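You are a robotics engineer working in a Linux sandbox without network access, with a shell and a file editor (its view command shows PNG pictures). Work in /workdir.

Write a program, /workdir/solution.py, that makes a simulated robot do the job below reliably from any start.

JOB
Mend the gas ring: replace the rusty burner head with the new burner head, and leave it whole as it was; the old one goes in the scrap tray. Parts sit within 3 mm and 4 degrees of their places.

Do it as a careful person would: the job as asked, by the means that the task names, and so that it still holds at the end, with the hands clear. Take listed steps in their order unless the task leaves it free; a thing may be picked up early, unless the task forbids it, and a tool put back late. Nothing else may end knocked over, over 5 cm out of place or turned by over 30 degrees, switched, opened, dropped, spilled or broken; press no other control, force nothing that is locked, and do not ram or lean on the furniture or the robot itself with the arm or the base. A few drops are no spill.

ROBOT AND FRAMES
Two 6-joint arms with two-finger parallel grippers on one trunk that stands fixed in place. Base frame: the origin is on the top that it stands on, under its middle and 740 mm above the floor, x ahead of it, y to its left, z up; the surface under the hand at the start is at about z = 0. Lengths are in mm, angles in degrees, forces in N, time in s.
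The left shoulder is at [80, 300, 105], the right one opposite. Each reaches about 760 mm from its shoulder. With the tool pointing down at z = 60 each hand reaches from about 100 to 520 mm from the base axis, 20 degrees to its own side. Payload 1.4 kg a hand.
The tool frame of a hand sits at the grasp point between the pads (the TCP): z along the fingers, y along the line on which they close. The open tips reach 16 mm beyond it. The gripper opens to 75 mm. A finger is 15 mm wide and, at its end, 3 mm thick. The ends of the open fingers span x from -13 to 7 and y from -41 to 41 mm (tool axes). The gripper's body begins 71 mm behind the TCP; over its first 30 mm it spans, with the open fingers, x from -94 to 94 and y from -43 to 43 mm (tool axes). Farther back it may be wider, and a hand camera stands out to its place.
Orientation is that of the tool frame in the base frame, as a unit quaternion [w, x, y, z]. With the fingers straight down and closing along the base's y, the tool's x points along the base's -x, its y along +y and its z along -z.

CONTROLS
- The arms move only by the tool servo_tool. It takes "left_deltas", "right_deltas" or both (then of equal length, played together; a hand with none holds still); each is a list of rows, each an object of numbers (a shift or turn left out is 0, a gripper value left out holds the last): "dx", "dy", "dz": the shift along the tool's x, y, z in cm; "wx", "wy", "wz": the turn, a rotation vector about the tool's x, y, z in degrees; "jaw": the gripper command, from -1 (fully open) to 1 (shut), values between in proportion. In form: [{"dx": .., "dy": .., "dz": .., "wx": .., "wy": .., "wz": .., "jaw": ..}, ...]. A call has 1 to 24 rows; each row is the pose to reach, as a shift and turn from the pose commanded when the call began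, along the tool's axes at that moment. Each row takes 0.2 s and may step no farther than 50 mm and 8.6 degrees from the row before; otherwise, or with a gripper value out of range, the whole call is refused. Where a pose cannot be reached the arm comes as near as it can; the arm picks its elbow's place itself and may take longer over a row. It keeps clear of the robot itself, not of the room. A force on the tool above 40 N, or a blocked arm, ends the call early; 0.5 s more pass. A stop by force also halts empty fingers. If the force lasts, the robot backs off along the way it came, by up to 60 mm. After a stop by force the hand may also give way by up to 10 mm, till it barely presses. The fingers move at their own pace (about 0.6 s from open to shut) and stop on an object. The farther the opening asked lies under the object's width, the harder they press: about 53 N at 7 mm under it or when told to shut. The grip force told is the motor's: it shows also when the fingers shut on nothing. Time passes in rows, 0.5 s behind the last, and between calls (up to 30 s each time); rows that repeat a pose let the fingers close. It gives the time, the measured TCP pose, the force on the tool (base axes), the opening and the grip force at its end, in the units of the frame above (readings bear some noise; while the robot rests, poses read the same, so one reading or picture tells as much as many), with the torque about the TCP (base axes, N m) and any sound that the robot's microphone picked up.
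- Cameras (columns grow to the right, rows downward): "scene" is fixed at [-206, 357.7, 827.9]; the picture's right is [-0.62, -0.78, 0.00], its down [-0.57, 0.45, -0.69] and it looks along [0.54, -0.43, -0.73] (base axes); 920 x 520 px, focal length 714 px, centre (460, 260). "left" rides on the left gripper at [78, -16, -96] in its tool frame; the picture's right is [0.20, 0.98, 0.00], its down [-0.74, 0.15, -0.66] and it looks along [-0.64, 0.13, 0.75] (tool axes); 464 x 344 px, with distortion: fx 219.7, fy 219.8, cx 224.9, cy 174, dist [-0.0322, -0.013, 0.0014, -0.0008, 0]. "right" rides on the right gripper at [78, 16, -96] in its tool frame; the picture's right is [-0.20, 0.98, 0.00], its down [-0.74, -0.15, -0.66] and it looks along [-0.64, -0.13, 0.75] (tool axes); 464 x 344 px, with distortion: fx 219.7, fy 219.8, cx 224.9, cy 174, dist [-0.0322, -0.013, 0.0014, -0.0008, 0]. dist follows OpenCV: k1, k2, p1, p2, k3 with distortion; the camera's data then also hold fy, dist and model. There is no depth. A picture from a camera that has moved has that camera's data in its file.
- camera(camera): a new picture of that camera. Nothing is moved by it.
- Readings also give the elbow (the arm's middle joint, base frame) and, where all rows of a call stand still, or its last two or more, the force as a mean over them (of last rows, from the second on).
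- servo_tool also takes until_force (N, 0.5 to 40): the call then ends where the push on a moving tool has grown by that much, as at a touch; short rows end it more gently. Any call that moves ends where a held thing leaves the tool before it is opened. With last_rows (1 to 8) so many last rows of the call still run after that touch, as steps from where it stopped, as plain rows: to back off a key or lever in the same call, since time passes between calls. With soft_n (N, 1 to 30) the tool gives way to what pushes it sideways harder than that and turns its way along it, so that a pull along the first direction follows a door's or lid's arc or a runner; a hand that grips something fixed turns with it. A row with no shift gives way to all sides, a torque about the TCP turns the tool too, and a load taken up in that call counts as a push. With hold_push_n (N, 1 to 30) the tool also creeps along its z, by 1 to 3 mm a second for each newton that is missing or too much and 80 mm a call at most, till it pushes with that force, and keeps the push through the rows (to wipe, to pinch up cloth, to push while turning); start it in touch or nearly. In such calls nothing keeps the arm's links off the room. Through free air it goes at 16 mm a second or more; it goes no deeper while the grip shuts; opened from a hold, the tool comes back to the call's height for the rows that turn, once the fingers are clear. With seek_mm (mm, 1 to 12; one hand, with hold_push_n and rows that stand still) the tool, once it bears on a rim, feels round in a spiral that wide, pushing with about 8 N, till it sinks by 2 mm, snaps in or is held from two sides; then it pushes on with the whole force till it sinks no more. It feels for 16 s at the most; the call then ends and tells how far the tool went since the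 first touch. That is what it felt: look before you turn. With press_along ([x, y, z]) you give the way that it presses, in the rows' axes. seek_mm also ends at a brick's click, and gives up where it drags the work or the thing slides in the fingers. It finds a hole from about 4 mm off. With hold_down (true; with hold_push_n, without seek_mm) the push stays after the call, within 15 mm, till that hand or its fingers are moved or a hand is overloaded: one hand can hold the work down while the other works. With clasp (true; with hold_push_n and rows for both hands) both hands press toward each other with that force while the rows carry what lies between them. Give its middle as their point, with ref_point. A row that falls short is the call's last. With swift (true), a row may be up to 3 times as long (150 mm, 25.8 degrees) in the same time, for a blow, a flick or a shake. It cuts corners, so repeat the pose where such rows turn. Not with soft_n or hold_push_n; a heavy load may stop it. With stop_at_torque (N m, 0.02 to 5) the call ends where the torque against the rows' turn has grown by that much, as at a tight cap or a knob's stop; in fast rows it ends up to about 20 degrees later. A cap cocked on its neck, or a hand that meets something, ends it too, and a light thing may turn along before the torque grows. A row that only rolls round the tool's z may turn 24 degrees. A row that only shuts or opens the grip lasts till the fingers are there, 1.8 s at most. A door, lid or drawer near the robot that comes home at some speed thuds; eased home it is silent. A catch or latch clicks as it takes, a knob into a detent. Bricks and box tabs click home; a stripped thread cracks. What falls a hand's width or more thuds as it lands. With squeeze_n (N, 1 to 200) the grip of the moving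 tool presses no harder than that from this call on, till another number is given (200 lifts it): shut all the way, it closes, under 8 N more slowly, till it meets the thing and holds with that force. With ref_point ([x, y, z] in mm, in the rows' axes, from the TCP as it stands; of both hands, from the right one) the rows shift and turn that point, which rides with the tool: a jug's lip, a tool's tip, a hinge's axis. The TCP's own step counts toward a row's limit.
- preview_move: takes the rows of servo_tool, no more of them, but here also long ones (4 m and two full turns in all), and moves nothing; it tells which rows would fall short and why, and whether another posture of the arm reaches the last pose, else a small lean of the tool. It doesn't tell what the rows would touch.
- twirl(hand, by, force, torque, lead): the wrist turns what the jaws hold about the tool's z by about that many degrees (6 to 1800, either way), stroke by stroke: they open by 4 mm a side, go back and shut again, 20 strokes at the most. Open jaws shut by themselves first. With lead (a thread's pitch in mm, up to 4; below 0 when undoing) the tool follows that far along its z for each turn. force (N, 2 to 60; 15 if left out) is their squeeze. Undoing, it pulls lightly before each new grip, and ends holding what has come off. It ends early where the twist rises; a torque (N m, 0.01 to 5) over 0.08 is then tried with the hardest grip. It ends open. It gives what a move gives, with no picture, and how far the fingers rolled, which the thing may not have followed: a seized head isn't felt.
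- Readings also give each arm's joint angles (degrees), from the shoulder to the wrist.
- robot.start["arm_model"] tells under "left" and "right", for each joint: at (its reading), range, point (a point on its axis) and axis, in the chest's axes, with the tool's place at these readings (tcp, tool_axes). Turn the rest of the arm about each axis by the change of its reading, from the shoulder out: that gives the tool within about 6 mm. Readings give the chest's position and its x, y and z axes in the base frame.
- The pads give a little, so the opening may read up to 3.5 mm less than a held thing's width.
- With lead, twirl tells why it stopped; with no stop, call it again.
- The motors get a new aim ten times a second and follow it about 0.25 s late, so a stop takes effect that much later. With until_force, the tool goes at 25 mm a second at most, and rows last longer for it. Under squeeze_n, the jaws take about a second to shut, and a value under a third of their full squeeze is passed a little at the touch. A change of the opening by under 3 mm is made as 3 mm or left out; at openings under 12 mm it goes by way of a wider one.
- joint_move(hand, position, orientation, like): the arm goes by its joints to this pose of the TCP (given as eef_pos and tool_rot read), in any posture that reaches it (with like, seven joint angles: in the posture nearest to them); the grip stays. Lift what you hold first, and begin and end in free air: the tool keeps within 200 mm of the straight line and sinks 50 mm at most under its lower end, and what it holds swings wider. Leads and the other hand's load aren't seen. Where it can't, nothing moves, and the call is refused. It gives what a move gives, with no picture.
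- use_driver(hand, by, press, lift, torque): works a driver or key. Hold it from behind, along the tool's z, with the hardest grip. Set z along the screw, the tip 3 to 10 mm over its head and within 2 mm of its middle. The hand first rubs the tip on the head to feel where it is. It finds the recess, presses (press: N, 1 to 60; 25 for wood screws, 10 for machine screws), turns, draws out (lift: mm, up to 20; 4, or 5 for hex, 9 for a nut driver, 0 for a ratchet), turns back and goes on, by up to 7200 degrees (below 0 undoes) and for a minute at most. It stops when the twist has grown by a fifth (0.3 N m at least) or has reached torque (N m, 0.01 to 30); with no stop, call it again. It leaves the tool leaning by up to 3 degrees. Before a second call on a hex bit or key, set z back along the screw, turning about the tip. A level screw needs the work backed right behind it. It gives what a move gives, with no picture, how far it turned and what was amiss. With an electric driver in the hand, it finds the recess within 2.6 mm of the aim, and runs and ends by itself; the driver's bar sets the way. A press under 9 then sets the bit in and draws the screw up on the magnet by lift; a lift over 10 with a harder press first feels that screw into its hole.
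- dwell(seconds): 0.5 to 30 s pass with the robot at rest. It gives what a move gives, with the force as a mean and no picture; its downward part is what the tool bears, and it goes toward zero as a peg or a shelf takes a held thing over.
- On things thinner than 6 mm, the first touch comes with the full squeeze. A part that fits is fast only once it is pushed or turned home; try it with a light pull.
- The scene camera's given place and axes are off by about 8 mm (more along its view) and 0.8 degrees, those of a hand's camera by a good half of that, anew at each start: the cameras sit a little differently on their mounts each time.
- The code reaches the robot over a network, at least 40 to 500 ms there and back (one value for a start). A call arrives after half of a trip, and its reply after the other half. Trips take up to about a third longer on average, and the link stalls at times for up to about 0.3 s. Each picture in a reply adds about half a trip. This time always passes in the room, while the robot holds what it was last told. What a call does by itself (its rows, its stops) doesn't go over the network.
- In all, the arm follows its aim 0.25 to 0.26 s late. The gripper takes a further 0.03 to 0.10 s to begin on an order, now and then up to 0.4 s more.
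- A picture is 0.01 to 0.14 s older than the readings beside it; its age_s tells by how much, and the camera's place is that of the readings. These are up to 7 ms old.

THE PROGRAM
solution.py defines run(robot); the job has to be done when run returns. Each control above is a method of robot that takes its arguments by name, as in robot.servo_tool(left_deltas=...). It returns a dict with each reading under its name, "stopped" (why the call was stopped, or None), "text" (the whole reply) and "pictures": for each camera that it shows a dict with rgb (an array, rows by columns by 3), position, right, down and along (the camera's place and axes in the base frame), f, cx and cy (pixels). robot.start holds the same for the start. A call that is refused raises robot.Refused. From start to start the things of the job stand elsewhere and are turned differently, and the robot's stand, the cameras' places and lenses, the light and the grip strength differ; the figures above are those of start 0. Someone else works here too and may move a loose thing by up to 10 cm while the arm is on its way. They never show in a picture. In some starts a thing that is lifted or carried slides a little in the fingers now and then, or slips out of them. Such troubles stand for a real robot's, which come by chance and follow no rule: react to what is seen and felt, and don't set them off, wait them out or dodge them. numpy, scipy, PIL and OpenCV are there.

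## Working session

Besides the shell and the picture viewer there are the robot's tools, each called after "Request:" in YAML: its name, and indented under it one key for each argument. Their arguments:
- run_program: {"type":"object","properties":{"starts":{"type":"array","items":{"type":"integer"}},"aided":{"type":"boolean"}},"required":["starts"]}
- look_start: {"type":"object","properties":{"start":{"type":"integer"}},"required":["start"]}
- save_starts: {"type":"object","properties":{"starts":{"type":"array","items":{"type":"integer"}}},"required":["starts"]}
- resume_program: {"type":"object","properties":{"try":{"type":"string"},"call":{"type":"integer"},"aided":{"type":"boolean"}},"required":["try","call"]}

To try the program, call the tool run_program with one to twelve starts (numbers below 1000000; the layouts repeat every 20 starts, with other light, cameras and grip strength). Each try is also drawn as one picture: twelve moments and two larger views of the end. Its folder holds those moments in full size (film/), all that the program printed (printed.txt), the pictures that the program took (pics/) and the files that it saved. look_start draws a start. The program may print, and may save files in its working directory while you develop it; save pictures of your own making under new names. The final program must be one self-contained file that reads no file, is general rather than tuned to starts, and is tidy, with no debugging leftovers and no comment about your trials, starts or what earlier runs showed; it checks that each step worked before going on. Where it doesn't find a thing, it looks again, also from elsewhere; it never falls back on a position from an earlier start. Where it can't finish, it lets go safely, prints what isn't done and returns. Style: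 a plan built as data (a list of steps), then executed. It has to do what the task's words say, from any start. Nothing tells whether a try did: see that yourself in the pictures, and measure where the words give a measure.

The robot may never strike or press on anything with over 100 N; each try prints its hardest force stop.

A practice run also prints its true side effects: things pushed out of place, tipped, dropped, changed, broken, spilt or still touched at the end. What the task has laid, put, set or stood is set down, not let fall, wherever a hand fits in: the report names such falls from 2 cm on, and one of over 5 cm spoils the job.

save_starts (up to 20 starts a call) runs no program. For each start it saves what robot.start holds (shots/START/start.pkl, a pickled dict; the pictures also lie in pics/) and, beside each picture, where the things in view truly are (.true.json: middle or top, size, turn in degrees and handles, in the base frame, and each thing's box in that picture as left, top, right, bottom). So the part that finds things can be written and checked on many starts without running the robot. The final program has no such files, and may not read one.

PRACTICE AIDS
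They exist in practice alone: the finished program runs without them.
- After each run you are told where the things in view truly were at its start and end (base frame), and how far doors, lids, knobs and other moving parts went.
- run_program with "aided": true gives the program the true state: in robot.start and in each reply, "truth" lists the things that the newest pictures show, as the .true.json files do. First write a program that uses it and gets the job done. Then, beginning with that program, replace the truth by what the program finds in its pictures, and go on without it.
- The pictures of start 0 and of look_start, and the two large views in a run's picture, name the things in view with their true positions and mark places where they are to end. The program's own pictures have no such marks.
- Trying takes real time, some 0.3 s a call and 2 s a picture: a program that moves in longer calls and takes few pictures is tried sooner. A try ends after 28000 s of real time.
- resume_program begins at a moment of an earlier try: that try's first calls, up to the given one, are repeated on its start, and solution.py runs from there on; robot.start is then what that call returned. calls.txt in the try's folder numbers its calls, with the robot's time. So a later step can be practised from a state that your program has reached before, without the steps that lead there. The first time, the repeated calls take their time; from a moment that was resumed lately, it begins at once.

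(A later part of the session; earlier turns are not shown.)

```bash
cd /workdir && cat src/a_geometry.py src/b_shapes.py src/c_parts.py
```

```text
from dataclasses import dataclass
from itertools import islice

import cv2
import numpy as np
from scipy.spatial.transform import Rotation

# ---------------------------------------------------------------- geometry

UP = np.array([0.0, 0.0, 1.0])


def frame(position=(0, 0, 0), rotation=None):
    pose = np.eye(4)
    pose[:3, 3] = position
    if rotation is not None:
        pose[:3, :3] = rotation
    return pose


def turn(vector):
    """Rotation matrix of a rotation vector in degrees."""
    return Rotation.from_rotvec(vector, degrees=True).as_matrix()


def turn_of(rotation):
    return Rotation.from_matrix(rotation).as_rotvec(degrees=True)


def upright(position, yaw=0.0):
    return frame(position, turn(UP * yaw))


def inverse(pose):
    return frame(-pose[:3, :3].T @ pose[:3, 3], pose[:3, :3].T)


def apply(pose, points):
    return np.asarray(points, float) @ pose[:3, :3].T + pose[:3, 3]


def nudge(step):
    """Pose of a six-vector: shift in mm, then turn in degrees."""
    return frame(step[:3], turn(step[3:]))


def nudge_of(pose):
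    return np.r_[pose[:3, 3], turn_of(pose[:3, :3])]


def shifted(pose, shift):
    return frame(pose[:3, 3] + shift, pose[:3, :3])


def unit(vectors):
    vectors = np.asarray(vectors, float)
    return vectors / np.maximum(np.linalg.norm(vectors, axis=-1, keepdims=True), 1e-9)


def heading(vector):
    return float(np.degrees(np.arctan2(vector[1], vector[0])))


def toward(angle):
    return np.array([np.cos(np.radians(angle)), np.sin(np.radians(angle)), 0.0])


def wrap(angle, period=360.0):
    return (angle + period / 2) % period - period / 2


def tilt_of(pose):
    return float(np.degrees(np.arccos(np.clip(pose[2, 2], -1, 1))))


def apart(a, b):
    """Horizontal distance of two points."""
    return float(np.hypot(a[0] - b[0], a[1] - b[1]))


def grid(xs, ys, z=0.0):
    x, y = np.meshgrid(xs, ys, indexing="ij")
    return np.c_[x.ravel(), y.ravel(), np.full(x.size, z)]


def circle(radius, count, z=0.0):
    angle = np.arange(count) * 2 * np.pi / count
    return np.c_[radius * np.cos(angle), radius * np.sin(angle), np.full(count, z)]


# ---------------------------------------------------------------- shapes

# Colour channels as weights of red, green and blue; the last three are blind to the tan of a table.
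BRIGHTNESS, WARMTH, GOLDNESS, REDNESS, BLUENESS = range(5)
CHANNELS = np.array([[1 / 3, 1 / 3, 1 / 3], [1, 1, -2], [0.44, 0.48, -1.23], [1.32, -1.44, 0], [-0.8, 0, 0.8]], np.float32)
# How an edge shows: (channel, sign of the step going outward; 0 for either sign).
DARK, PALE, ANY = (BRIGHTNESS, 1), (BRIGHTNESS, -1), (BRIGHTNESS, 0)
GREY, BRASS, RUST, BLUE = (WARMTH, 1), (GOLDNESS, -1), (REDNESS, -1), (BLUENESS, -1)
EDGE = np.dtype([("point", float, 3), ("tangent", float, 3), ("faces", float, (2, 3)),
                 ("channel", int), ("sign", int), ("outline", bool)])


class Shape:
    """A rigid thing: sample points on its edges, and the solids that hide what lies behind."""

    def __init__(self):
        self.edges = np.zeros(0, EDGE)
        self.lathes, self.blocks = [], []

    def _edge(self, points, tangents, faces, look, outline):
        edges = np.zeros(len(points), EDGE)
        edges["point"], edges["tangent"], edges["outline"] = points, tangents, outline
        edges["faces"][:, 0], edges["faces"][:, 1] = faces
        edges["channel"], edges["sign"] = look
        self.edges = np.concatenate([self.edges, edges])

    def lathe(self, profile, outlines, creases=None, dark=False):
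        """Add a solid of revolution; its (r, z) corners run counter-clockwise.

        Outlines count only where they bound the solid in the picture, creases only inside it.
        """
        profile = np.array(profile, float)
        low, high, reach = profile[:, 1].min(), profile[:, 1].max(), profile[:, 0].max()
        inside = np.zeros((int(4 * (high - low)) + 2, int(4 * reach) + 3), np.uint8)
        cv2.fillPoly(inside, [np.round(4 * (profile - [0, low])).astype(np.int32)], 1)
        self.lathes.append((inside.astype(bool), low, high, reach, dark))
        sides = unit(np.roll(profile, -1, 0) - profile)
        for outline, looks in ((True, outlines), (False, creases or {})):
            for index, look in looks.items():
                radius, height = profile[index]
                radial = circle(1, 40 if radius < 15 else 64 if radius < 30 else 96 if radius < 60 else 144)
                faces = [radial * dz - UP * dr for dr, dz in (sides[index - 1], sides[index])]
                self._edge(radial * radius + UP * height, np.cross(UP, radial), faces, look, outline)
        return self

    def block(self, first, second, look=None, counts=(0, 0, 0), trim=0.0):
        """Add the convex solid between two quadrilaterals.

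        counts: samples on each side of the first, of the second, and between them; trim: rounded corners.
        """
        corners = np.array([*first, *second], float)
        quads = [(0, 1, 2, 3), (4, 5, 6, 7)] + [(i, (i + 1) % 4, (i + 1) % 4 + 4, i + 4) for i in range(4)]
        middles = np.array([corners[list(q)].mean(0) for q in quads])
        normals = unit([np.cross(corners[c] - corners[a], corners[d] - corners[b]) for a, b, c, d in quads])
        normals *= np.sign(np.sum(normals * (middles - corners.mean(0)), 1))[:, None]
        self.blocks.append((normals, np.sum(normals * middles, 1), look == DARK))
        for i in range(4):
            j = (i + 1) % 4
            lines = ((i, j, 0, i + 2), (i + 4, j + 4, 1, i + 2), (i, i + 4, i + 2, (i - 1) % 4 + 2))
            for count, (a, b, *faces) in zip(counts, lines):
                if count:
                    along = unit(corners[b] - corners[a])
                    points = np.linspace(corners[a] + trim * along, corners[b] - trim * along, 2 * count + 1)[1::2]
                    self._edge(points, along, normals[faces], look, True)
        return self

    def meets(self, starts, rays):
        """How far rays go till they meet the thing: its other solids (first row) and its dark ones (second row)."""
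        first = np.full((2, len(starts)), np.inf)
        for normals, offsets, dark in self.blocks:
            room, rate = offsets - starts @ normals.T, rays @ normals.T
            when = room / np.where(np.abs(rate) < 1e-9, 1e-9, rate)
            enter = np.where(rate < 0, when, 0).max(1).clip(0)
            enter[enter >= np.where(rate >= 0, when, np.inf).min(1)] = np.inf
            first[int(dark)] = np.minimum(first[int(dark)], enter)
        for inside, low, high, reach, dark in self.lathes:
            rise = np.where(np.abs(rays[:, 2]) < 1e-3, 1e-3, rays[:, 2])
            ends = np.sort((np.array([low, high]) - starts[:, 2:]) / rise[:, None], 1)
            level = np.maximum(np.linalg.norm(rays[:, :2], axis=1, keepdims=True), 1e-3)
            nearest = -np.sum(starts[:, :2] * rays[:, :2], 1, keepdims=True) / level ** 2
            ends = np.clip(ends, nearest - reach / level, nearest + reach / level).clip(0)
            steps = ends[:, :1] + (ends[:, 1:] - ends[:, :1]) * np.linspace(0.01, 0.99, 30)
            path = starts[:, None] + steps[..., None] * rays[:, None]
            row = np.round(4 * (path[..., 2] - low)).astype(int).clip(0, inside.shape[0] - 1)
            column = np.round(4 * np.hypot(path[..., 0], path[..., 1])).astype(int).clip(0, inside.shape[1] - 1)
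            met = inside[row, column] & (ends[:, 1:] > ends[:, :1])
            first[int(dark)] = np.minimum(first[int(dark)], np.where(met, steps, np.inf).min(1))
        return first


def rectangle(x0, x1, y0, y1, z):
    return np.array([[x0, y0, z], [x1, y0, z], [x1, y1, z], [x0, y1, z]], float)


def joined(members):
    """One shape out of (shape, height) pairs on a common axis."""
    whole = Shape()
    for shape, height in members:
        edges = shape.edges.copy()
        edges["point"] += UP * height
        whole.edges = np.concatenate([whole.edges, edges])
        whole.blocks += [(normals, offsets + normals[:, 2] * height, dark) for normals, offsets, dark in shape.blocks]
        whole.lathes += [(inside, low + height, high + height, *rest) for inside, low, high, *rest in shape.lathes]
    return whole


# ---------------------------------------------------------------- how the things are made
# Each has its origin on its axis, at the height of its underside.

def make_support():
    shape = Shape().lathe([(80, 0), (90, 0), (90, 7), (80, 7)], {1: DARK, 2: DARK}, dark=True)
    for angle in (45, 135, 225, 315):
        spin = turn(UP * angle).T
        inner, outer = ([(r, -2.2, 49), (r, 2.2, 49), (r, 2.2, 62), (r, -2.2, 62)] @ spin for r in (31.4, 94.9))
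        shape.block(inner, outer, DARK, (3, 3, 18))
        foot, top = (rectangle(83.8, 94.9, -2.2, 2.2, z) @ spin for z in (7, 49))
        shape.block(foot, top, DARK, (0, 0, 12))
    return shape


def make_stove():
    shape = Shape().block(*(rectangle(-120, 120, -109.6, 109.6, z) for z in (6, 57.3)), PALE, (0, 40, 0), 8)
    drip_tray = [(0, 58), (100, 58), (100, 62), (79, 62), (77, 70), (75.6, 70), (72.8, 62), (0, 62)]
    shape.lathe(drip_tray, {1: ANY, 2: ANY}, {5: ANY, 6: ANY})
    return shape.lathe([(8.9, 62), (11.5, 62), (11.5, 78), (8.9, 78)], {3: ANY}, {3: ANY})


def make_head(look):
    profile = [(12.8, 0), (26, 0), (26, 21), (36, 21), (36, 24), (24, 24), (24, 31), (22, 33), (14.4, 33), (12.8, 31.4)]
    return Shape().lathe(profile, {1: look, 3: look, 4: look, 9: ANY}, {6: ANY, 7: ANY, 9: ANY}, dark=True)


def make_ring():
    profile = [(26.2, 0), (40, 0), (40, 8), (37.1, 15), (25, 15)]
    return Shape().lathe(profile, dict.fromkeys(range(5), BRASS), {4: ANY})


def make_cap():
    return Shape().lathe([(0, 0), (11, 0), (11, 7), (19, 7), (19, 18.4), (0, 22)], {3: DARK, 4: DARK}, {4: ANY})


def make_tray():
    return Shape().block(*(rectangle(-65, 65, -65, 65, z) for z in (0, 32)), BLUE, (24, 24, 0), 12)


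def make_leaflet():
    """A board that leans back along +y, with its origin in the middle of its foot."""
    front = np.array([[-210, 0, 0], [210, 0, 0], [210, 150, 265], [-210, 150, 265]], float)
    return Shape().block(front, front + [0, 3, -1], PALE, (40, 40, 0))


def make_fingers(gap):
    """The fingertips as the hand's camera sees them, in the tool's frame."""
    def section(side, z, thickness, back_z):
        front, back = (side * (gap / 2 - 0.28 + 0.048 * (16 - v)) for v in (z, back_z))
        x, out = -3.8 - 0.887 * (16 - back_z), side * thickness
        return [(x, back, back_z), (6, front, z), (6, front + out, z), (x, back + out, back_z)]

    shape = Shape()
    for side in (-1, 1):
        knee = section(side, -10.7, 6.58, -10.7)
        shape.block(section(side, 16, 3.04, 14.5), knee, DARK, (3, 0, 10))
        shape.block(knee, section(side, -28.8, 13.2, -28.8), DARK, (0, 0, 18))
    return shape


def finger_sections(gap, side):
    """Cross-sections of a hull round one finger, from its tip to its root."""
    inner = side * (gap / 2 - 1.2)
    return [rectangle(-5 - 0.887 * (16 - z), 7, inner, inner + side * thickness, z)
            for z, thickness in ((17, 5), (-10, 10), (-66, 30))]


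def make_hand(gap):
    """A hull round the fingers and the gripper's body, for what they hide."""
    shape = Shape().block(rectangle(-60, 22, -90, 90, -62), rectangle(-60, 22, -90, 90, -100))
    for side in (-1, 1):
        tip, knee, root = finger_sections(gap, side)
        shape.block(tip, knee).block(knee, root)
    return shape
```

```bash
cd /workdir && cat src/d_fit.py src/e_arm.py
```

```text
# ---------------------------------------------------------------- fitting shapes to pictures

class Picture:
    """A camera's picture with its lens model and its colour channels."""

    def __init__(self, data):
        self.rgb = np.asarray(data["rgb"], np.float32)
        self.size = np.array(self.rgb.shape[1::-1])
        self.focal = np.array([data["f"], data.get("fy", data["f"])])
        self.centre = np.array([data["cx"], data["cy"]]) - 0.5
        self.lens = np.array(data.get("dist", np.zeros(5)), float)
        axes = np.column_stack([data["right"], data["down"], data["along"]])
        self.told = frame(data["position"], Rotation.from_matrix(axes).as_matrix())
        self.channels = self.rgb @ CHANNELS.T
        self.channels[..., 1:] = cv2.GaussianBlur(self.channels[..., 1:], (0, 0), 0.6)
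        self.channels[..., BLUENESS] = self.channels[..., BLUENESS].clip(0)
        self._slopes = {}

    def project(self, points):
        depth = np.maximum(points[..., 2], 1.0)
        x, y = points[..., 0] / depth, points[..., 1] / depth
        k1, k2, p1, p2, k3 = self.lens
        r2 = np.minimum(x * x + y * y, 2.5)
        gain = 1 + r2 * (k1 + r2 * (k2 + r2 * k3))
        bent = [x * gain + 2 * p1 * x * y + p2 * (r2 + 2 * x * x), y * gain + 2 * p2 * x * y + p1 * (r2 + 2 * y * y)]
        return np.stack(bent, -1) * self.focal + self.centre

    def rays(self, pixels):
        pixels = np.asarray(pixels, float)
        rays = np.concatenate([(pixels - self.centre) / self.focal, np.ones_like(pixels[..., :1])], -1)
        for _ in range(5):
            rays[..., :2] += (pixels - self.project(rays)) / self.focal
        return unit(rays)

    def contains(self, pixels, margin=0):
        return np.all((pixels >= margin) & (pixels <= self.size - 1 - margin), -1)

    def sample(self, image, pixels):
        pixels = pixels.astype(np.float32)
        return cv2.remap(image, pixels[..., 0], pixels[..., 1], cv2.INTER_LINEAR, borderMode=cv2.BORDER_REPLICATE)

    def slopes(self, blur):
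        """Gradients of the channels at about that scale, as shares of the brightness."""
        blur = 1.3 * 1.5 ** max(0, round(np.log(blur / 1.3) / np.log(1.5)))
        if blur not in self._slopes:
            soft = cv2.GaussianBlur(self.channels, (0, 0), blur)
            self._slopes[blur] = blur * np.stack(np.gradient(soft, axis=(1, 0)), -1) / (soft[..., :1, None] + 25)
        return self._slopes[blur]


def cast(solids, starts, rays):
    """Shape.meets for several (shape, pose) pairs."""
    first = np.full((2, len(starts)), np.inf)
    for shape, pose in solids:
        first = np.minimum(first, shape.meets(apply(inverse(pose), starts), rays @ pose[:3, :3]))
    return first


def hidden_by(solids, points):
    """Which points lie behind any of the (shape, pose) pairs; all in the camera's frame."""
    return cast(solids, points, unit(-points)).min(0) < np.linalg.norm(points, axis=1)


def visible_edges(picture, shape, pose, others=()):
    """The edge samples that show; poses are in the camera's frame."""
    edges, eye = shape.edges, inverse(pose)[:3, 3]
    facing = np.sum(edges["faces"] * unit(eye - edges["point"])[:, None], 2)
    seen = apply(pose, edges["point"])
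    shown = np.where(edges["outline"], facing.prod(1) < 0, facing.min(1) > 0.2)
    edges = edges[shown & (seen[:, 2] > 20) & picture.contains(picture.project(seen), 3)]
    starts, solids = apply(pose, edges["point"] + 0.6 * unit(edges["faces"].sum(1))), [(shape, pose), *others]
    hidden = hidden_by(solids, starts)
    dark = (edges["channel"] == BRIGHTNESS) & (edges["sign"] > 0)
    if dark.any():
        hidden[dark] |= cast(solids, starts[dark], unit(starts[dark])).argmin(0) == 1    # dark before dark
    return edges[~hidden]


def edge_pixels(picture, edges, pose):
    """Where edge samples lie in the picture, and their outward normals there."""
    pixels, ahead, outside = (picture.project(apply(pose, edges["point"] + 0.2 * way))
                              for way in (0, edges["tangent"], edges["faces"].sum(1)))
    normals = unit(ahead - pixels)[:, ::-1] * [1, -1]
    return pixels, normals * np.where(np.sum(normals * (outside - pixels), 1) < 0, -1, 1)[:, None]


def find_steps(picture, edges, pixels, normals, window):
    """Offset (px, along the normal) of the best colour step near each sample, and how clear it is (0 to 1)."""
    offsets = np.arange(-window - 1.5, window + 1.6, 0.5)
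    lines = pixels[:, None] + offsets[:, None] * normals[:, None]
    across = (normals[:, ::-1] * [1, -1])[:, None]
    profiles = sum(picture.sample(picture.channels, lines + side * across) for side in (-1, 0, 1)) / 3
    rows, sign = np.arange(len(edges)), edges["sign"][:, None]
    values = profiles[rows, :, edges["channel"]]
    slope = (values[:, 4:] + values[:, 3:-1] - values[:, 1:-3] - values[:, :-4]) / 2
    slope = np.where(sign == 0, np.abs(slope), slope * sign)
    contrast = (slope / (profiles[:, 2:-2, 0] + 25))[:, 1:-1]
    before, here, after = slope[:, :-2], slope[:, 1:-1], slope[:, 2:]
    offsets = offsets[3:-3]
    merit = np.sqrt(contrast.clip(0, 0.5)) * np.exp(-0.5 * (offsets / (0.8 * window)) ** 2)
    merit *= (here >= before) & (here > after)
    best = merit.argmax(1)
    a, b, c = before[rows, best], here[rows, best], after[rows, best]
    fine = 0.25 * (c - a) / np.maximum(2 * b - a - c, 1e-3)
    clear = np.clip((contrast[rows, best] - 0.035) / 0.09, 0, 1) * (merit[rows, best] > 0)
    return offsets[best] + fine.clip(-0.3, 0.3), clear


@dataclass
class Fit:
    pose: np.ndarray     # of the thing, in the camera's frame
    score: float         # share of the expected edge that is there
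    count: int           # number of edge samples in view
    weight: np.ndarray   # information matrix of the pose, in the thing's axes

    def merit(self):
        return self.score * self.count ** 0.3


def refine(picture, shape, pose, spread, others=(), windows=(5, 4, 3, 2, 2, 1.5), prior=None):
    """Fit a shape's pose; spread is how far (mm, degrees, in its axes) it may lie from the prior."""
    prior = pose if prior is None else prior
    stiffness = np.diag(1 / np.asarray(spread, float) ** 2)
    probes = [nudge(0.01 * axis) for axis in np.eye(6)]
    for number, window in enumerate(windows):
        if number % 3 == 0:
            edges = visible_edges(picture, shape, pose, others)
            if len(edges) < 12:
                return Fit(pose, 0.0, len(edges), np.zeros((6, 6)))
        pixels, normals = edge_pixels(picture, edges, pose)
        offsets, clear = find_steps(picture, edges, pixels, normals, window)
        slopes = np.column_stack([
            np.sum((picture.project(apply(pose @ probe, edges["point"])) - pixels) * normals, 1) / 0.01
            for probe in probes])
        astray, step = nudge_of(inverse(prior) @ pose), np.zeros(6)
        for scale in (0.6, 0.4, 0.3, 0.3):
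            weights = clear / (1 + ((offsets - slopes @ step) / (scale * window)) ** 2) ** 2
            weight = slopes.T @ (slopes * weights[:, None])
            step = np.linalg.solve(weight + stiffness, slopes.T @ (weights * offsets) - stiffness @ astray)
        pose = pose @ nudge(step)
    agree = clear * np.exp(-0.5 * ((offsets - slopes @ step) / 0.7) ** 2)
    return Fit(pose, float(agree.mean()), len(edges), weight)


def scan(picture, shape, pose, reach, step, others=()):
    """Shift a shape in its own plane by up to reach; returns the best two (merit, pose)."""
    edges = visible_edges(picture, shape, pose, others)
    if len(edges) < 20:
        return []
    share, edges = len(edges) ** 0.3, edges[::len(edges) // 130 + 1]
    pixel = np.linalg.norm(apply(pose, edges["point"].mean(0))) / picture.focal[0]
    step = max(step, 1.2 * pixel)
    span = np.arange(-(reach // step), reach // step + 1) * step
    shifts = grid(span, span)
    pixels = np.round(picture.project(apply(pose, edges["point"][:, None] + shifts))).astype(int)
    column, row = np.moveaxis(pixels.clip(0, picture.size - 1), 2, 0)
    slopes = picture.slopes(0.6 * step / pixel)[row, column, edges["channel"][:, None]]
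    slope, sign = np.sum(slopes * edge_pixels(picture, edges, pose)[1][:, None], -1), edges["sign"][:, None]
    slope = np.where(sign == 0, 0.5 * np.abs(slope), slope * sign)
    merit = (slope.clip(-0.03, 0.07) * picture.contains(pixels)).mean(0) * share
    best = merit.argmax()
    second = np.where(np.abs(shifts - shifts[best]).max(1) > 3 * step, merit, -1).argmax()
    return [(merit[i], pose @ frame(shifts[i])) for i in (best, second)]


def hunt(picture, shape, poses, reach, spread, others=(), keep=3):
    """Best fit of a shape that lies within reach (mm, in its own plane) of one of these poses."""
    step = np.clip(np.abs(shape.edges["point"][:, :2]).max() / 14, 1, 4.5)
    found = sorted((hit for pose in poses for hit in scan(picture, shape, pose, reach, step, others)),
                   key=lambda hit: -hit[0])
    fits = [refine(picture, shape, pose, spread, others) for _, pose in found[:keep]]
    if not fits:
        return Fit(np.eye(4), 0.0, 0, np.zeros((6, 6)))
    return refine(picture, shape, max(fits, key=Fit.merit).pose, spread, others, (3, 2, 1.5, 1.5))


def seek(picture, camera, shape, period, places, reach, spread, others=(), yaws=None):
    """Best fit of a shape that stands within reach of one of these places, however it is turned."""
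    eye = inverse(camera)
    yaws = np.arange(0, min(period, 90) or 1, 22.5) if yaws is None else yaws
    fit = hunt(picture, shape, [eye @ upright(place, yaw) for place in places for yaw in yaws], reach, spread, others, 8)
    if period and fit.count:
        turned = [fit.pose @ upright(0, yaw) for yaw in np.arange(0, period, 6)]
        fit = hunt(picture, shape, turned, 10, spread, others)
    return fit

# ---------------------------------------------------------------- the arms

class Failure(Exception):
    """A step did not work."""


def hand_down(yaw, lean=0.0, roll=0.0):
    """Fingers down, facing that way and leaning forward by lean."""
    return Rotation.from_euler("ZYX", [yaw, -lean, roll], degrees=True).as_matrix() @ np.diag([-1.0, 1.0, -1.0])


class Arm:
    """One arm. Its poses are true ones: the readings, corrected by what its camera has seen."""

    def __init__(self, robot, side, readings):
        self.robot, self.side, self.readings = robot, side, readings
        model = robot.start["arm_model"][side]
        chest = np.array(robot.start["chest position"])
        self.used = np.linalg.norm(model["axis"], axis=1) > 0.5
        self.zero, self.limits = np.array(model["at"])[self.used], np.array(model["range"])[self.used]
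        self.pivots = np.array(model["point"])[self.used] + chest
        self.axes = unit(np.array(model["axis"])[self.used])
        self.tool = frame(model["tcp"] + chest, Rotation.from_matrix(np.transpose(model["tool_axes"])).as_matrix())
        self.base = self.pivots[0] * [1, 1, 0]
        # Six joint offsets, then a nudge of the tool; and their covariance.
        self.error = np.zeros(12)
        self.doubt = np.diag(np.square([1.5, 1.0, 1.0, 2.0, 2.0, 2.0, 2.5, 2.5, 2.5, 1.0, 1.0, 1.0]))
        self.mount = inverse(self.told_pose()) @ Picture(robot.start["pictures"][side]).told
        self.load, self.held = None, None    # the part in the fingers, and its pose in the tool's frame

    # -- readings

    def read(self, name):
        return self.readings[f"{self.side}_{name}"]

    def joints(self):
        return np.array(self.read("joint angles"))[self.used]

    def told_pose(self):
        return frame(self.read("eef_pos"), Rotation.from_quat(np.roll(self.read("tool_rot"), -1)).as_matrix())

    def pose(self, error=None):
        error = self.error if error is None else error
        return self._bent(self.told_pose(), self.joints(), error[:6]) @ nudge(error[6:])

    def bearing(self, point):
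        return heading(np.asarray(point)[:2] - self.base[:2])

    # -- kinematics

    def _chain(self, joints):
        """The tool's pose at these joint angles, and its rates (mm and degrees per degree)."""
        link, pivots, axes = np.eye(4), [], []
        for pivot, axis, spin in zip(self.pivots, self.axes, turn(self.axes * (joints - self.zero)[:, None])):
            pivots.append(apply(link, pivot))
            axes.append(link[:3, :3] @ axis)
            link = link @ frame(pivot - spin @ pivot, spin)
        pose = link @ self.tool
        return pose, np.hstack([np.radians(np.cross(axes, pose[:3, 3] - pivots)), axes]).T

    def _bent(self, pose, joints, offsets):
        change = self._chain(joints)[1] @ offsets
        return frame(pose[:3, 3] + change[:3], turn(change[3:]) @ pose[:3, :3])

    def _solve(self, goal):
        """Joint angles that give a pose, limits aside; None if it is out of reach."""
        joints, scale = self.zero.copy(), np.array([1, 1, 1, 3, 3, 3])
        for _ in range(40):
            pose, rates = self._chain(joints)
            miss = scale * np.r_[goal[:3, 3] - pose[:3, 3], turn_of(goal[:3, :3] @ pose[:3, :3].T)]
            if np.linalg.norm(miss) < 0.3:
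                return joints
            rates = rates * scale[:, None]
            step = np.linalg.solve(rates.T @ rates + 0.02 * np.eye(6), rates.T @ miss)
            joints += step * min(1, 25 / np.abs(step).max())
        return None

    def _to_told(self, goal):
        goal = goal @ inverse(nudge(self.error[6:]))
        joints = self._solve(goal)
        return self._bent(goal, self.joints() if joints is None else joints, -self.error[:6])

    def slack(self, goal):
        """Degrees that the tightest joint has left at a pose; below zero it cannot be reached."""
        joints = self._solve(self._to_told(goal))
        if joints is None:
            return -90.0
        return float(np.minimum(joints - self.limits[:, 0], self.limits[:, 1] - joints).min())

    def within_reach(self, goal):
        """A pose, leant forward as far as is needed to reach it."""
        aside = toward(self.bearing(goal[:3, 3]) - 90)
        for lean in range(0, 31, 5):
            leant = frame(goal[:3, 3], turn(aside * lean) @ goal[:3, :3])
            if self.slack(leant) > 1:
                return leant
        return goal

    # -- motion

    def _servo(self, rows):
        try:
            reply = self.robot.servo_tool(**{f"{self.side}_deltas": rows})
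        except self.robot.Refused as refusal:
            raise Failure(f"a move of the {self.side} arm was refused: {refusal}") from refusal
        self.readings.update(reply)
        return reply["stopped"]

    def move(self, *goals, pace=26.0):
        """Go through poses in straight lines, pace mm a row."""
        path = [self.told_pose()]
        for goal in map(self._to_told, goals):
            start = path[-1]
            whole = nudge_of(inverse(start) @ goal)
            count = int(max(np.linalg.norm(whole[:3]) / pace, np.linalg.norm(whole[3:]) / 6)) + 1
            path += [start @ nudge(whole * (i + 1) / count) for i in range(count)]
        origin, path = path[0], path[1:]
        while path:
            steps = [nudge_of(inverse(origin) @ pose) / [10, 10, 10, 1, 1, 1] for pose in path[:24]]
            stopped = self._servo([dict(zip(("dx", "dy", "dz", "wx", "wy", "wz"), map(float, s))) for s in steps])
            if stopped:
                raise Failure(f"the {self.side} arm was stopped: {stopped}")
            origin, path = path[:24][-1], path[24:]

    def settle(self, goal, within=0.6, tries=4):
        """Creep onto a pose against the joints' friction; returns the distance left."""
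        for attempt in range(tries + 1):
            miss = nudge_of(inverse(self.pose()) @ goal)
            left = max(np.linalg.norm(miss[:3]), np.linalg.norm(miss[3:]))
            if left <= within or attempt == tries:
                return left
            self.move(goal, pace=8)

    def jaws(self, gap):
        """Ask for an opening; returns the one reached."""
        self._servo([{"jaw": float(np.clip(1 - gap / 37.6, -1, 1))}] * 2)
        return self.read("finger_gap")

    # -- sight

    def snap(self):
        return Picture(self.robot.camera(camera=self.side)["pictures"][self.side])

    def camera(self):
        return self.pose() @ self.mount

    def hand_in_view(self):
        return make_hand(self.read("finger_gap")), inverse(self.mount)

    def calibrate(self, picture):
        """Find how the camera sits on the hand from the fingers in its picture."""
        fingers = make_fingers(self.read("finger_gap"))
        fit = hunt(picture, fingers, [inverse(self.mount)], 14, [4, 4, 4, 0.3, 0.3, 0.3])
        if fit.score > 0.7:
            self.mount = inverse(fit.pose)
        return fit.score > 0.7

    def learn(self, fit, height):
        """Correct the arm by the fit of a thing that stands upright at a known height; returns its pose."""
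        self.doubt[6:, 6:] += np.diag(np.square([0.6, 0.6, 0.6, 0.2, 0.2, 0.2]))
        seen = self.camera() @ fit.pose
        start = np.r_[self.error, seen[:2, 3], heading(seen[:3, 0])]

        def standing(state):
            return upright([*state[12:14], height], state[14])

        def miss(state):
            return nudge_of(inverse(self.pose(state[:12]) @ self.mount @ fit.pose) @ standing(state))

        floor = np.diag(np.square([0.1, 0.1, 0.2, 0.1, 0.1, 0.1]))
        trust = np.linalg.inv(9 * np.linalg.inv(fit.weight + 1e-4 * np.eye(6)) + floor)
        prior = 1e-4 * np.eye(15)
        prior[:12, :12] = np.linalg.inv(self.doubt)
        rates = np.column_stack([(miss(start + 0.01 * axis) - miss(start)) / 0.01 for axis in np.eye(15)])
        covariance = np.linalg.inv(prior + rates.T @ trust @ rates)
        state = start
        for _ in range(2):
            state = state - covariance @ (rates.T @ trust @ miss(state) + prior @ (state - start))
        self.error, self.doubt = state[:12], covariance[:12, :12]
        return standing(state)
```

```bash
cd /workdir && cat src/f_bench.py src/g_plan.py
```

```text
# ---------------------------------------------------------------- what stands where

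PAD = np.array([1.0, 0.0, 12.0])    # where the fingertips bear, in the tool's frame
TRAY_FLOOR = 4.0
SIDE = 565.0                        # hands and parts stay this near to the robot's middle plane


@dataclass(eq=False)
class Thing:
    name: str
    shape: Shape
    boxes: list                # its bulk, as rounded boxes: (y of the middle, half x, half y, rounding, top)
    period: float = 0.0        # the turn after which it looks the same; 0 if it is round
    pose: np.ndarray = None
    doubt: float = 0.0         # how far off that pose may be


class Part(Thing):
    """A part of the burner, and how it is held."""

    def __init__(self, name, shape, radius, height, seat, entry, tips, width, opening,
                 sites=((0, 0, 0),), leeway=11, period=0):
        super().__init__(name, shape, [(0, radius, radius, radius, height)], period)
        self.radius, self.height = radius, height
        self.seat = frame(UP * seat)                # its pose on the gas ring
        self.entry = entry                          # how far it sinks over what locates it there
        self.tips = tips                            # height of the fingertips on it
        self.width, self.opening = width, opening   # of the fingers, shut on it and clear of it
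        self.sites = sites                          # where the fingers take it: (x, y, the way they face)
        self.leeway = leeway                        # how far the hand may well lean on it
        self.turns = period and list(range(0, 360, period))
        self.taken = None                           # the grip with which it was last taken
        self.hull = np.vstack([circle(radius, 24, z) for z in (0, height)])

    def grip(self, site, lean):
        """The tool's pose in the part's frame."""
        height = self.tips + 4 * np.cos(np.radians(lean)) + 5 * np.sin(np.radians(lean))
        return frame([*site[:2], height], hand_down(site[2], lean)) @ frame(-PAD)


def hand_points(gap):
    """Points on the underside of the hand, in the tool's frame."""
    points = [grid(np.linspace(-94, 10, 6), np.linspace(-62, 62, 6), -69), grid([64, 96], [-30, 0, 30], -80)]
    for side in (-1, 1):
        tip, knee, root = finger_sections(gap, side)
        points += [*np.linspace(tip, knee, 3), *np.linspace(knee, root, 6)[1:]]
    return np.vstack(points)


class Bench:
    """The things of the job, as far as they have been seen."""

    def __init__(self, bases):
        self.stove = Thing("gas ring", make_stove(), [(0, 122, 112, 6, 62), (0, 100, 136, 0, 46),
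                                                      (0, 80, 80, 80, 70), (0, 12, 12, 12, 78)], 180)
        self.tray = Thing("scrap tray", make_tray(), [(0, 66, 66, 10, 32)], 90)
        self.leaflet = Thing("leaflet", make_leaflet(), [(97 + 10 * i, 212, 97 - 10 * i, 0, min(36 * (i + 1), 265))
                                                         for i in range(8)], 360)
        heads = [Part(name, make_head(look), 36, 33, seat=62, entry=16, tips=24.8, width=46.4, opening=62)
                 for name, look in (("rusty burner head", RUST), ("new burner head", GREY))]
        ring = Part("flame ring", make_ring(), 40, 15, seat=86, entry=9, tips=8.5, width=15.1, opening=28,
                    sites=((0, 32.4, 0), (0, -32.4, 0)), leeway=7)
        cap = Part("burner cap", make_cap(), 19, 22, seat=88, entry=7, tips=13.5, width=36.5, opening=50)
        support = Part("pan support", make_support(), 95, 62, seat=62, entry=8, tips=44, width=4.6, opening=26,
                       sites=((-29, -29, 45),), period=90)
        self.stack = [heads[0], ring, cap, support]    # the parts that sit on the gas ring, from below
        self.things = {thing.name: thing for thing in (self.leaflet, self.stove, self.tray, heads[1], *self.stack)}
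        self.fixtures = [Thing("arm's foot", None, [(0, 58, 58, 58, 300)], pose=frame(base)) for base in bases]
        self.fixtures += [Thing("mast", None, [(0, r, r, r, top) for r, top in ((50, 50), (42, 78), (30, 130))], pose=frame()),
                          Thing("sides", None, [(y, 1e3, 100, 0, 1e3) for y in (-SIDE - 100, SIDE + 100)], pose=frame())]
        self.barred = []                               # places on the table that turned out not to be bare

    def shape_of(self, thing):
        if thing is not self.stove:
            return thing.shape
        return joined([(thing.shape, 0)] + [(part.shape, part.seat[2, 3]) for part in self.stack])

    def members(self, thing):
        return [thing, *self.stack] if thing is self.stove else [thing]

    def note(self, thing, pose, doubt=0.0):
        if thing.pose is not None:
            change = heading(pose[:3, 0]) - heading(thing.pose[:3, 0])
            pose = pose @ upright(0, (wrap(change, thing.period) if thing.period else 0) - change)
        for member in self.members(thing):
            member.pose, member.doubt = pose if member is thing else pose @ member.seat, doubt

    def shift_doubtful(self, shift):
        """Take the offset of the scene camera out of what only that camera has seen."""
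        for thing in self.standing():
            if thing.doubt:
                self.note(thing, shifted(thing.pose, shift), 20)

    def bar(self, pose, radius):
        self.barred.append(Thing("unknown", None, [(0, radius, radius, radius, 0)], pose=pose))

    def target(self, part, place):
        """The pose that a part is to have on the gas ring or in the tray."""
        return place.pose @ (part.seat if place is self.stove else frame(UP * TRAY_FLOOR))

    def standing(self, skip=()):
        return [thing for thing in self.things.values() if thing.pose is not None and thing not in skip]

    @staticmethod
    def distances(things, points):
        """For each box of these things: the horizontal distance of the points from it, and its top."""
        spans, tops = [np.full(len(points), 1e3)], [0.0]
        for thing in things:
            flat = apply(inverse(upright(thing.pose[:3, 3], heading(thing.pose[:3, 0]))), points)[:, :2]
            for y, half_x, half_y, rounding, top in thing.boxes:
                beyond = np.abs(flat - [0, y]) - [half_x - rounding, half_y - rounding]
                spans.append(np.linalg.norm(beyond.clip(0), axis=1) - rounding - thing.doubt)
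                tops.append(thing.pose[2, 3] + top + half_x * np.sin(np.radians(tilt_of(thing.pose))))
        return np.array(spans), np.array(tops)[:, None]

    def clearance(self, points, skip):
        spans, tops = self.distances(self.standing(skip) + self.fixtures, points)
        return float(np.maximum(spans, points[:, 2] - tops).min())

    def lift(self, points, skip, margin=15.0):
        """How far points have to rise to pass over everything."""
        spans, tops = self.distances(self.standing(skip), points)
        spans[0] = 0
        return float(np.where(spans < margin + 5, tops + margin - points[:, 2], 0).max().clip(0))

    def room(self, points, skip):
        """How far points on the table are from the nearest thing."""
        return self.distances(self.standing(skip) + self.fixtures + self.barred, points)[0].min(0)


# ---------------------------------------------------------------- choosing arms, grips and places

LEANS = (0, 8, 16, 24)
YAWS = (0, 20, -20, 40, -40, 60, -60, 80, -80)


@dataclass
class Leg:
    """One carry by one arm."""
    cost: float
    arm: Arm = None
    grip: np.ndarray = None      # the tool's pose in the part's frame
    place: Thing = None          # where the part goes; None for the table
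    target: np.ndarray = None


def cheapest(legs):
    return min(legs, key=lambda leg: leg.cost, default=Leg(np.inf))


class Planner:
    def __init__(self, bench, arms):
        self.bench, self.arms = bench, arms

    def turn_for(self, arm, part, grip, pose, place, turns=None, reluctance=0.0):
        """Turn a grip about the part's axis so that the hand has room and reach; returns (cost, turn)."""
        ahead = wrap(arm.bearing(pose[:3, 3]) - heading(-(pose @ grip)[:3, 0]))
        skip, hand = [part, *self.bench.members(place)], hand_points(part.opening)
        options = []
        for angle in turns or [*(ahead + np.array(YAWS)), *[0] * bool(reluctance)]:
            turned, askew = pose @ upright(0, angle), abs(wrap(angle - ahead))
            clearance = self.bench.clearance(apply(turned @ grip, hand), skip)
            if clearance > 3 and askew < 85:
                options.append((max(0, 25 - clearance) / 6 + askew / 60 + reluctance * bool(angle), angle))
        best = np.inf, 0
        for cost, angle in sorted(options)[:4]:
            if cost < best[0]:
                turned = pose @ upright(0, angle)
                points = np.vstack([apply(turned @ grip, hand), apply(turned, part.hull)])
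                rise = max(35, self.bench.lift(points, [part]))
                slack = min(arm.slack(shifted(turned @ grip, UP * height)) for height in (0, rise))
                best = min(best, (cost + max(0, 12 - slack) / 6 if slack > 2 else np.inf, angle))
        return best[0], upright(0, best[1])

    def takes(self, arm, part, pose, place):
        """The ways in which an arm can take a part from a pose, as legs that lead nowhere yet."""
        ways = [(part.grip(site, lean), part.turns) for site in part.sites for lean in LEANS]
        if part.taken is not None:
            ways.append((part.taken, [0]))
        legs = []
        for grip, turns in ways:
            cost, turned = self.turn_for(arm, part, grip, pose, place, turns)
            legs.append(Leg(cost + ((173 - tilt_of(grip)) / part.leeway) ** 2, arm, turned @ grip))
        return sorted((leg for leg in legs if leg.cost < np.inf), key=lambda leg: leg.cost)

    def lead(self, takes, part, place, pose):
        """The best of these takes for setting the part down at a pose; on the gas ring, turned as it was."""
        turns, reluctance = (part.turns, float(part.taken is not None)) if place is self.bench.stove else (None, 0)
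        best = Leg(np.inf)
        for take in takes:
            if take.cost < best.cost:
                cost, turned = self.turn_for(take.arm, part, take.grip, pose, place, turns, reluctance)
                best = cheapest([best, Leg(take.cost + cost, take.arm, take.grip, place, pose @ turned)])
        return best

    def spots(self, part, users):
        """Free places on the table for these arms, the best first, each with its cost."""
        points = grid(np.arange(100, 560, 12), np.arange(-SIDE, SIDE, 12))
        room = self.bench.room(points, [part]) - part.radius
        cost = np.where(room > 18, (50 - room).clip(0) / 16, np.inf)
        cost += np.linalg.norm(points - part.pose[:3, 3], axis=1) / 250 + (np.abs(points[:, 1]) + 110 - SIDE).clip(0) / 30
        for arm in self.arms:
            reach = np.linalg.norm(points - arm.base, axis=1)
            if arm in users:
                cost += np.where((reach > 170) & (reach < 530), ((reach - 320) / 130) ** 2, np.inf)
            else:
                cost += (600 - reach).clip(0) / 70
        while cost.min() < np.inf:
            best = cost.argmin()
            yield cost[best], frame(points[best])
            cost[np.linalg.norm(points - points[best], axis=1) < 30] = np.inf

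    def to_table(self, takes, part, place=None):
        """A leg to a free place; with a place to go on to, one where the other arm can take over."""
        best = Leg(np.inf)
        if not takes:
            return best
        users = [arm for arm in self.arms if place or arm is takes[0].arm]
        for cost, spot in islice(self.spots(part, users), 30):
            if cost + takes[0].cost + 1 > best.cost:
                break
            leg = self.lead(takes, part, None, spot)
            for arm in users:
                if arm is not takes[0].arm and leg.cost + cost < best.cost:
                    cost += self.lead(self.takes(arm, part, spot, None), part, place, self.bench.target(part, place)).cost
            leg.cost += cost
            best = cheapest([best, leg])
        return best

    def best_leg(self, part, place, takes):
        """The carry that starts a part on its way to a place (None: the table), given each arm's takes."""
        leg = Leg(np.inf)
        if place:
            leg = cheapest(self.lead(ways, part, place, self.bench.target(part, place)) for ways in takes)
        if leg.cost > 5:
            leg = cheapest([leg] + [self.to_table(ways, part, place) for ways in takes])
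        if leg.cost == np.inf and place:
            leg = cheapest(self.to_table(ways, part) for ways in takes)
        if leg.cost == np.inf:
            raise Failure(f"no hand has the room and reach to move the {part.name}")
        return leg

    def next_leg(self, part, place, arms):
        start = self.bench.stove if part in self.bench.stack else None
        return self.best_leg(part, place, [self.takes(arm, part, part.pose, start) for arm in arms])

    def onward(self, arm, place):
        """The carry for what an arm holds, as it holds it."""
        return self.best_leg(arm.load, place, [[Leg(0.0, arm, inverse(arm.held))]])
```

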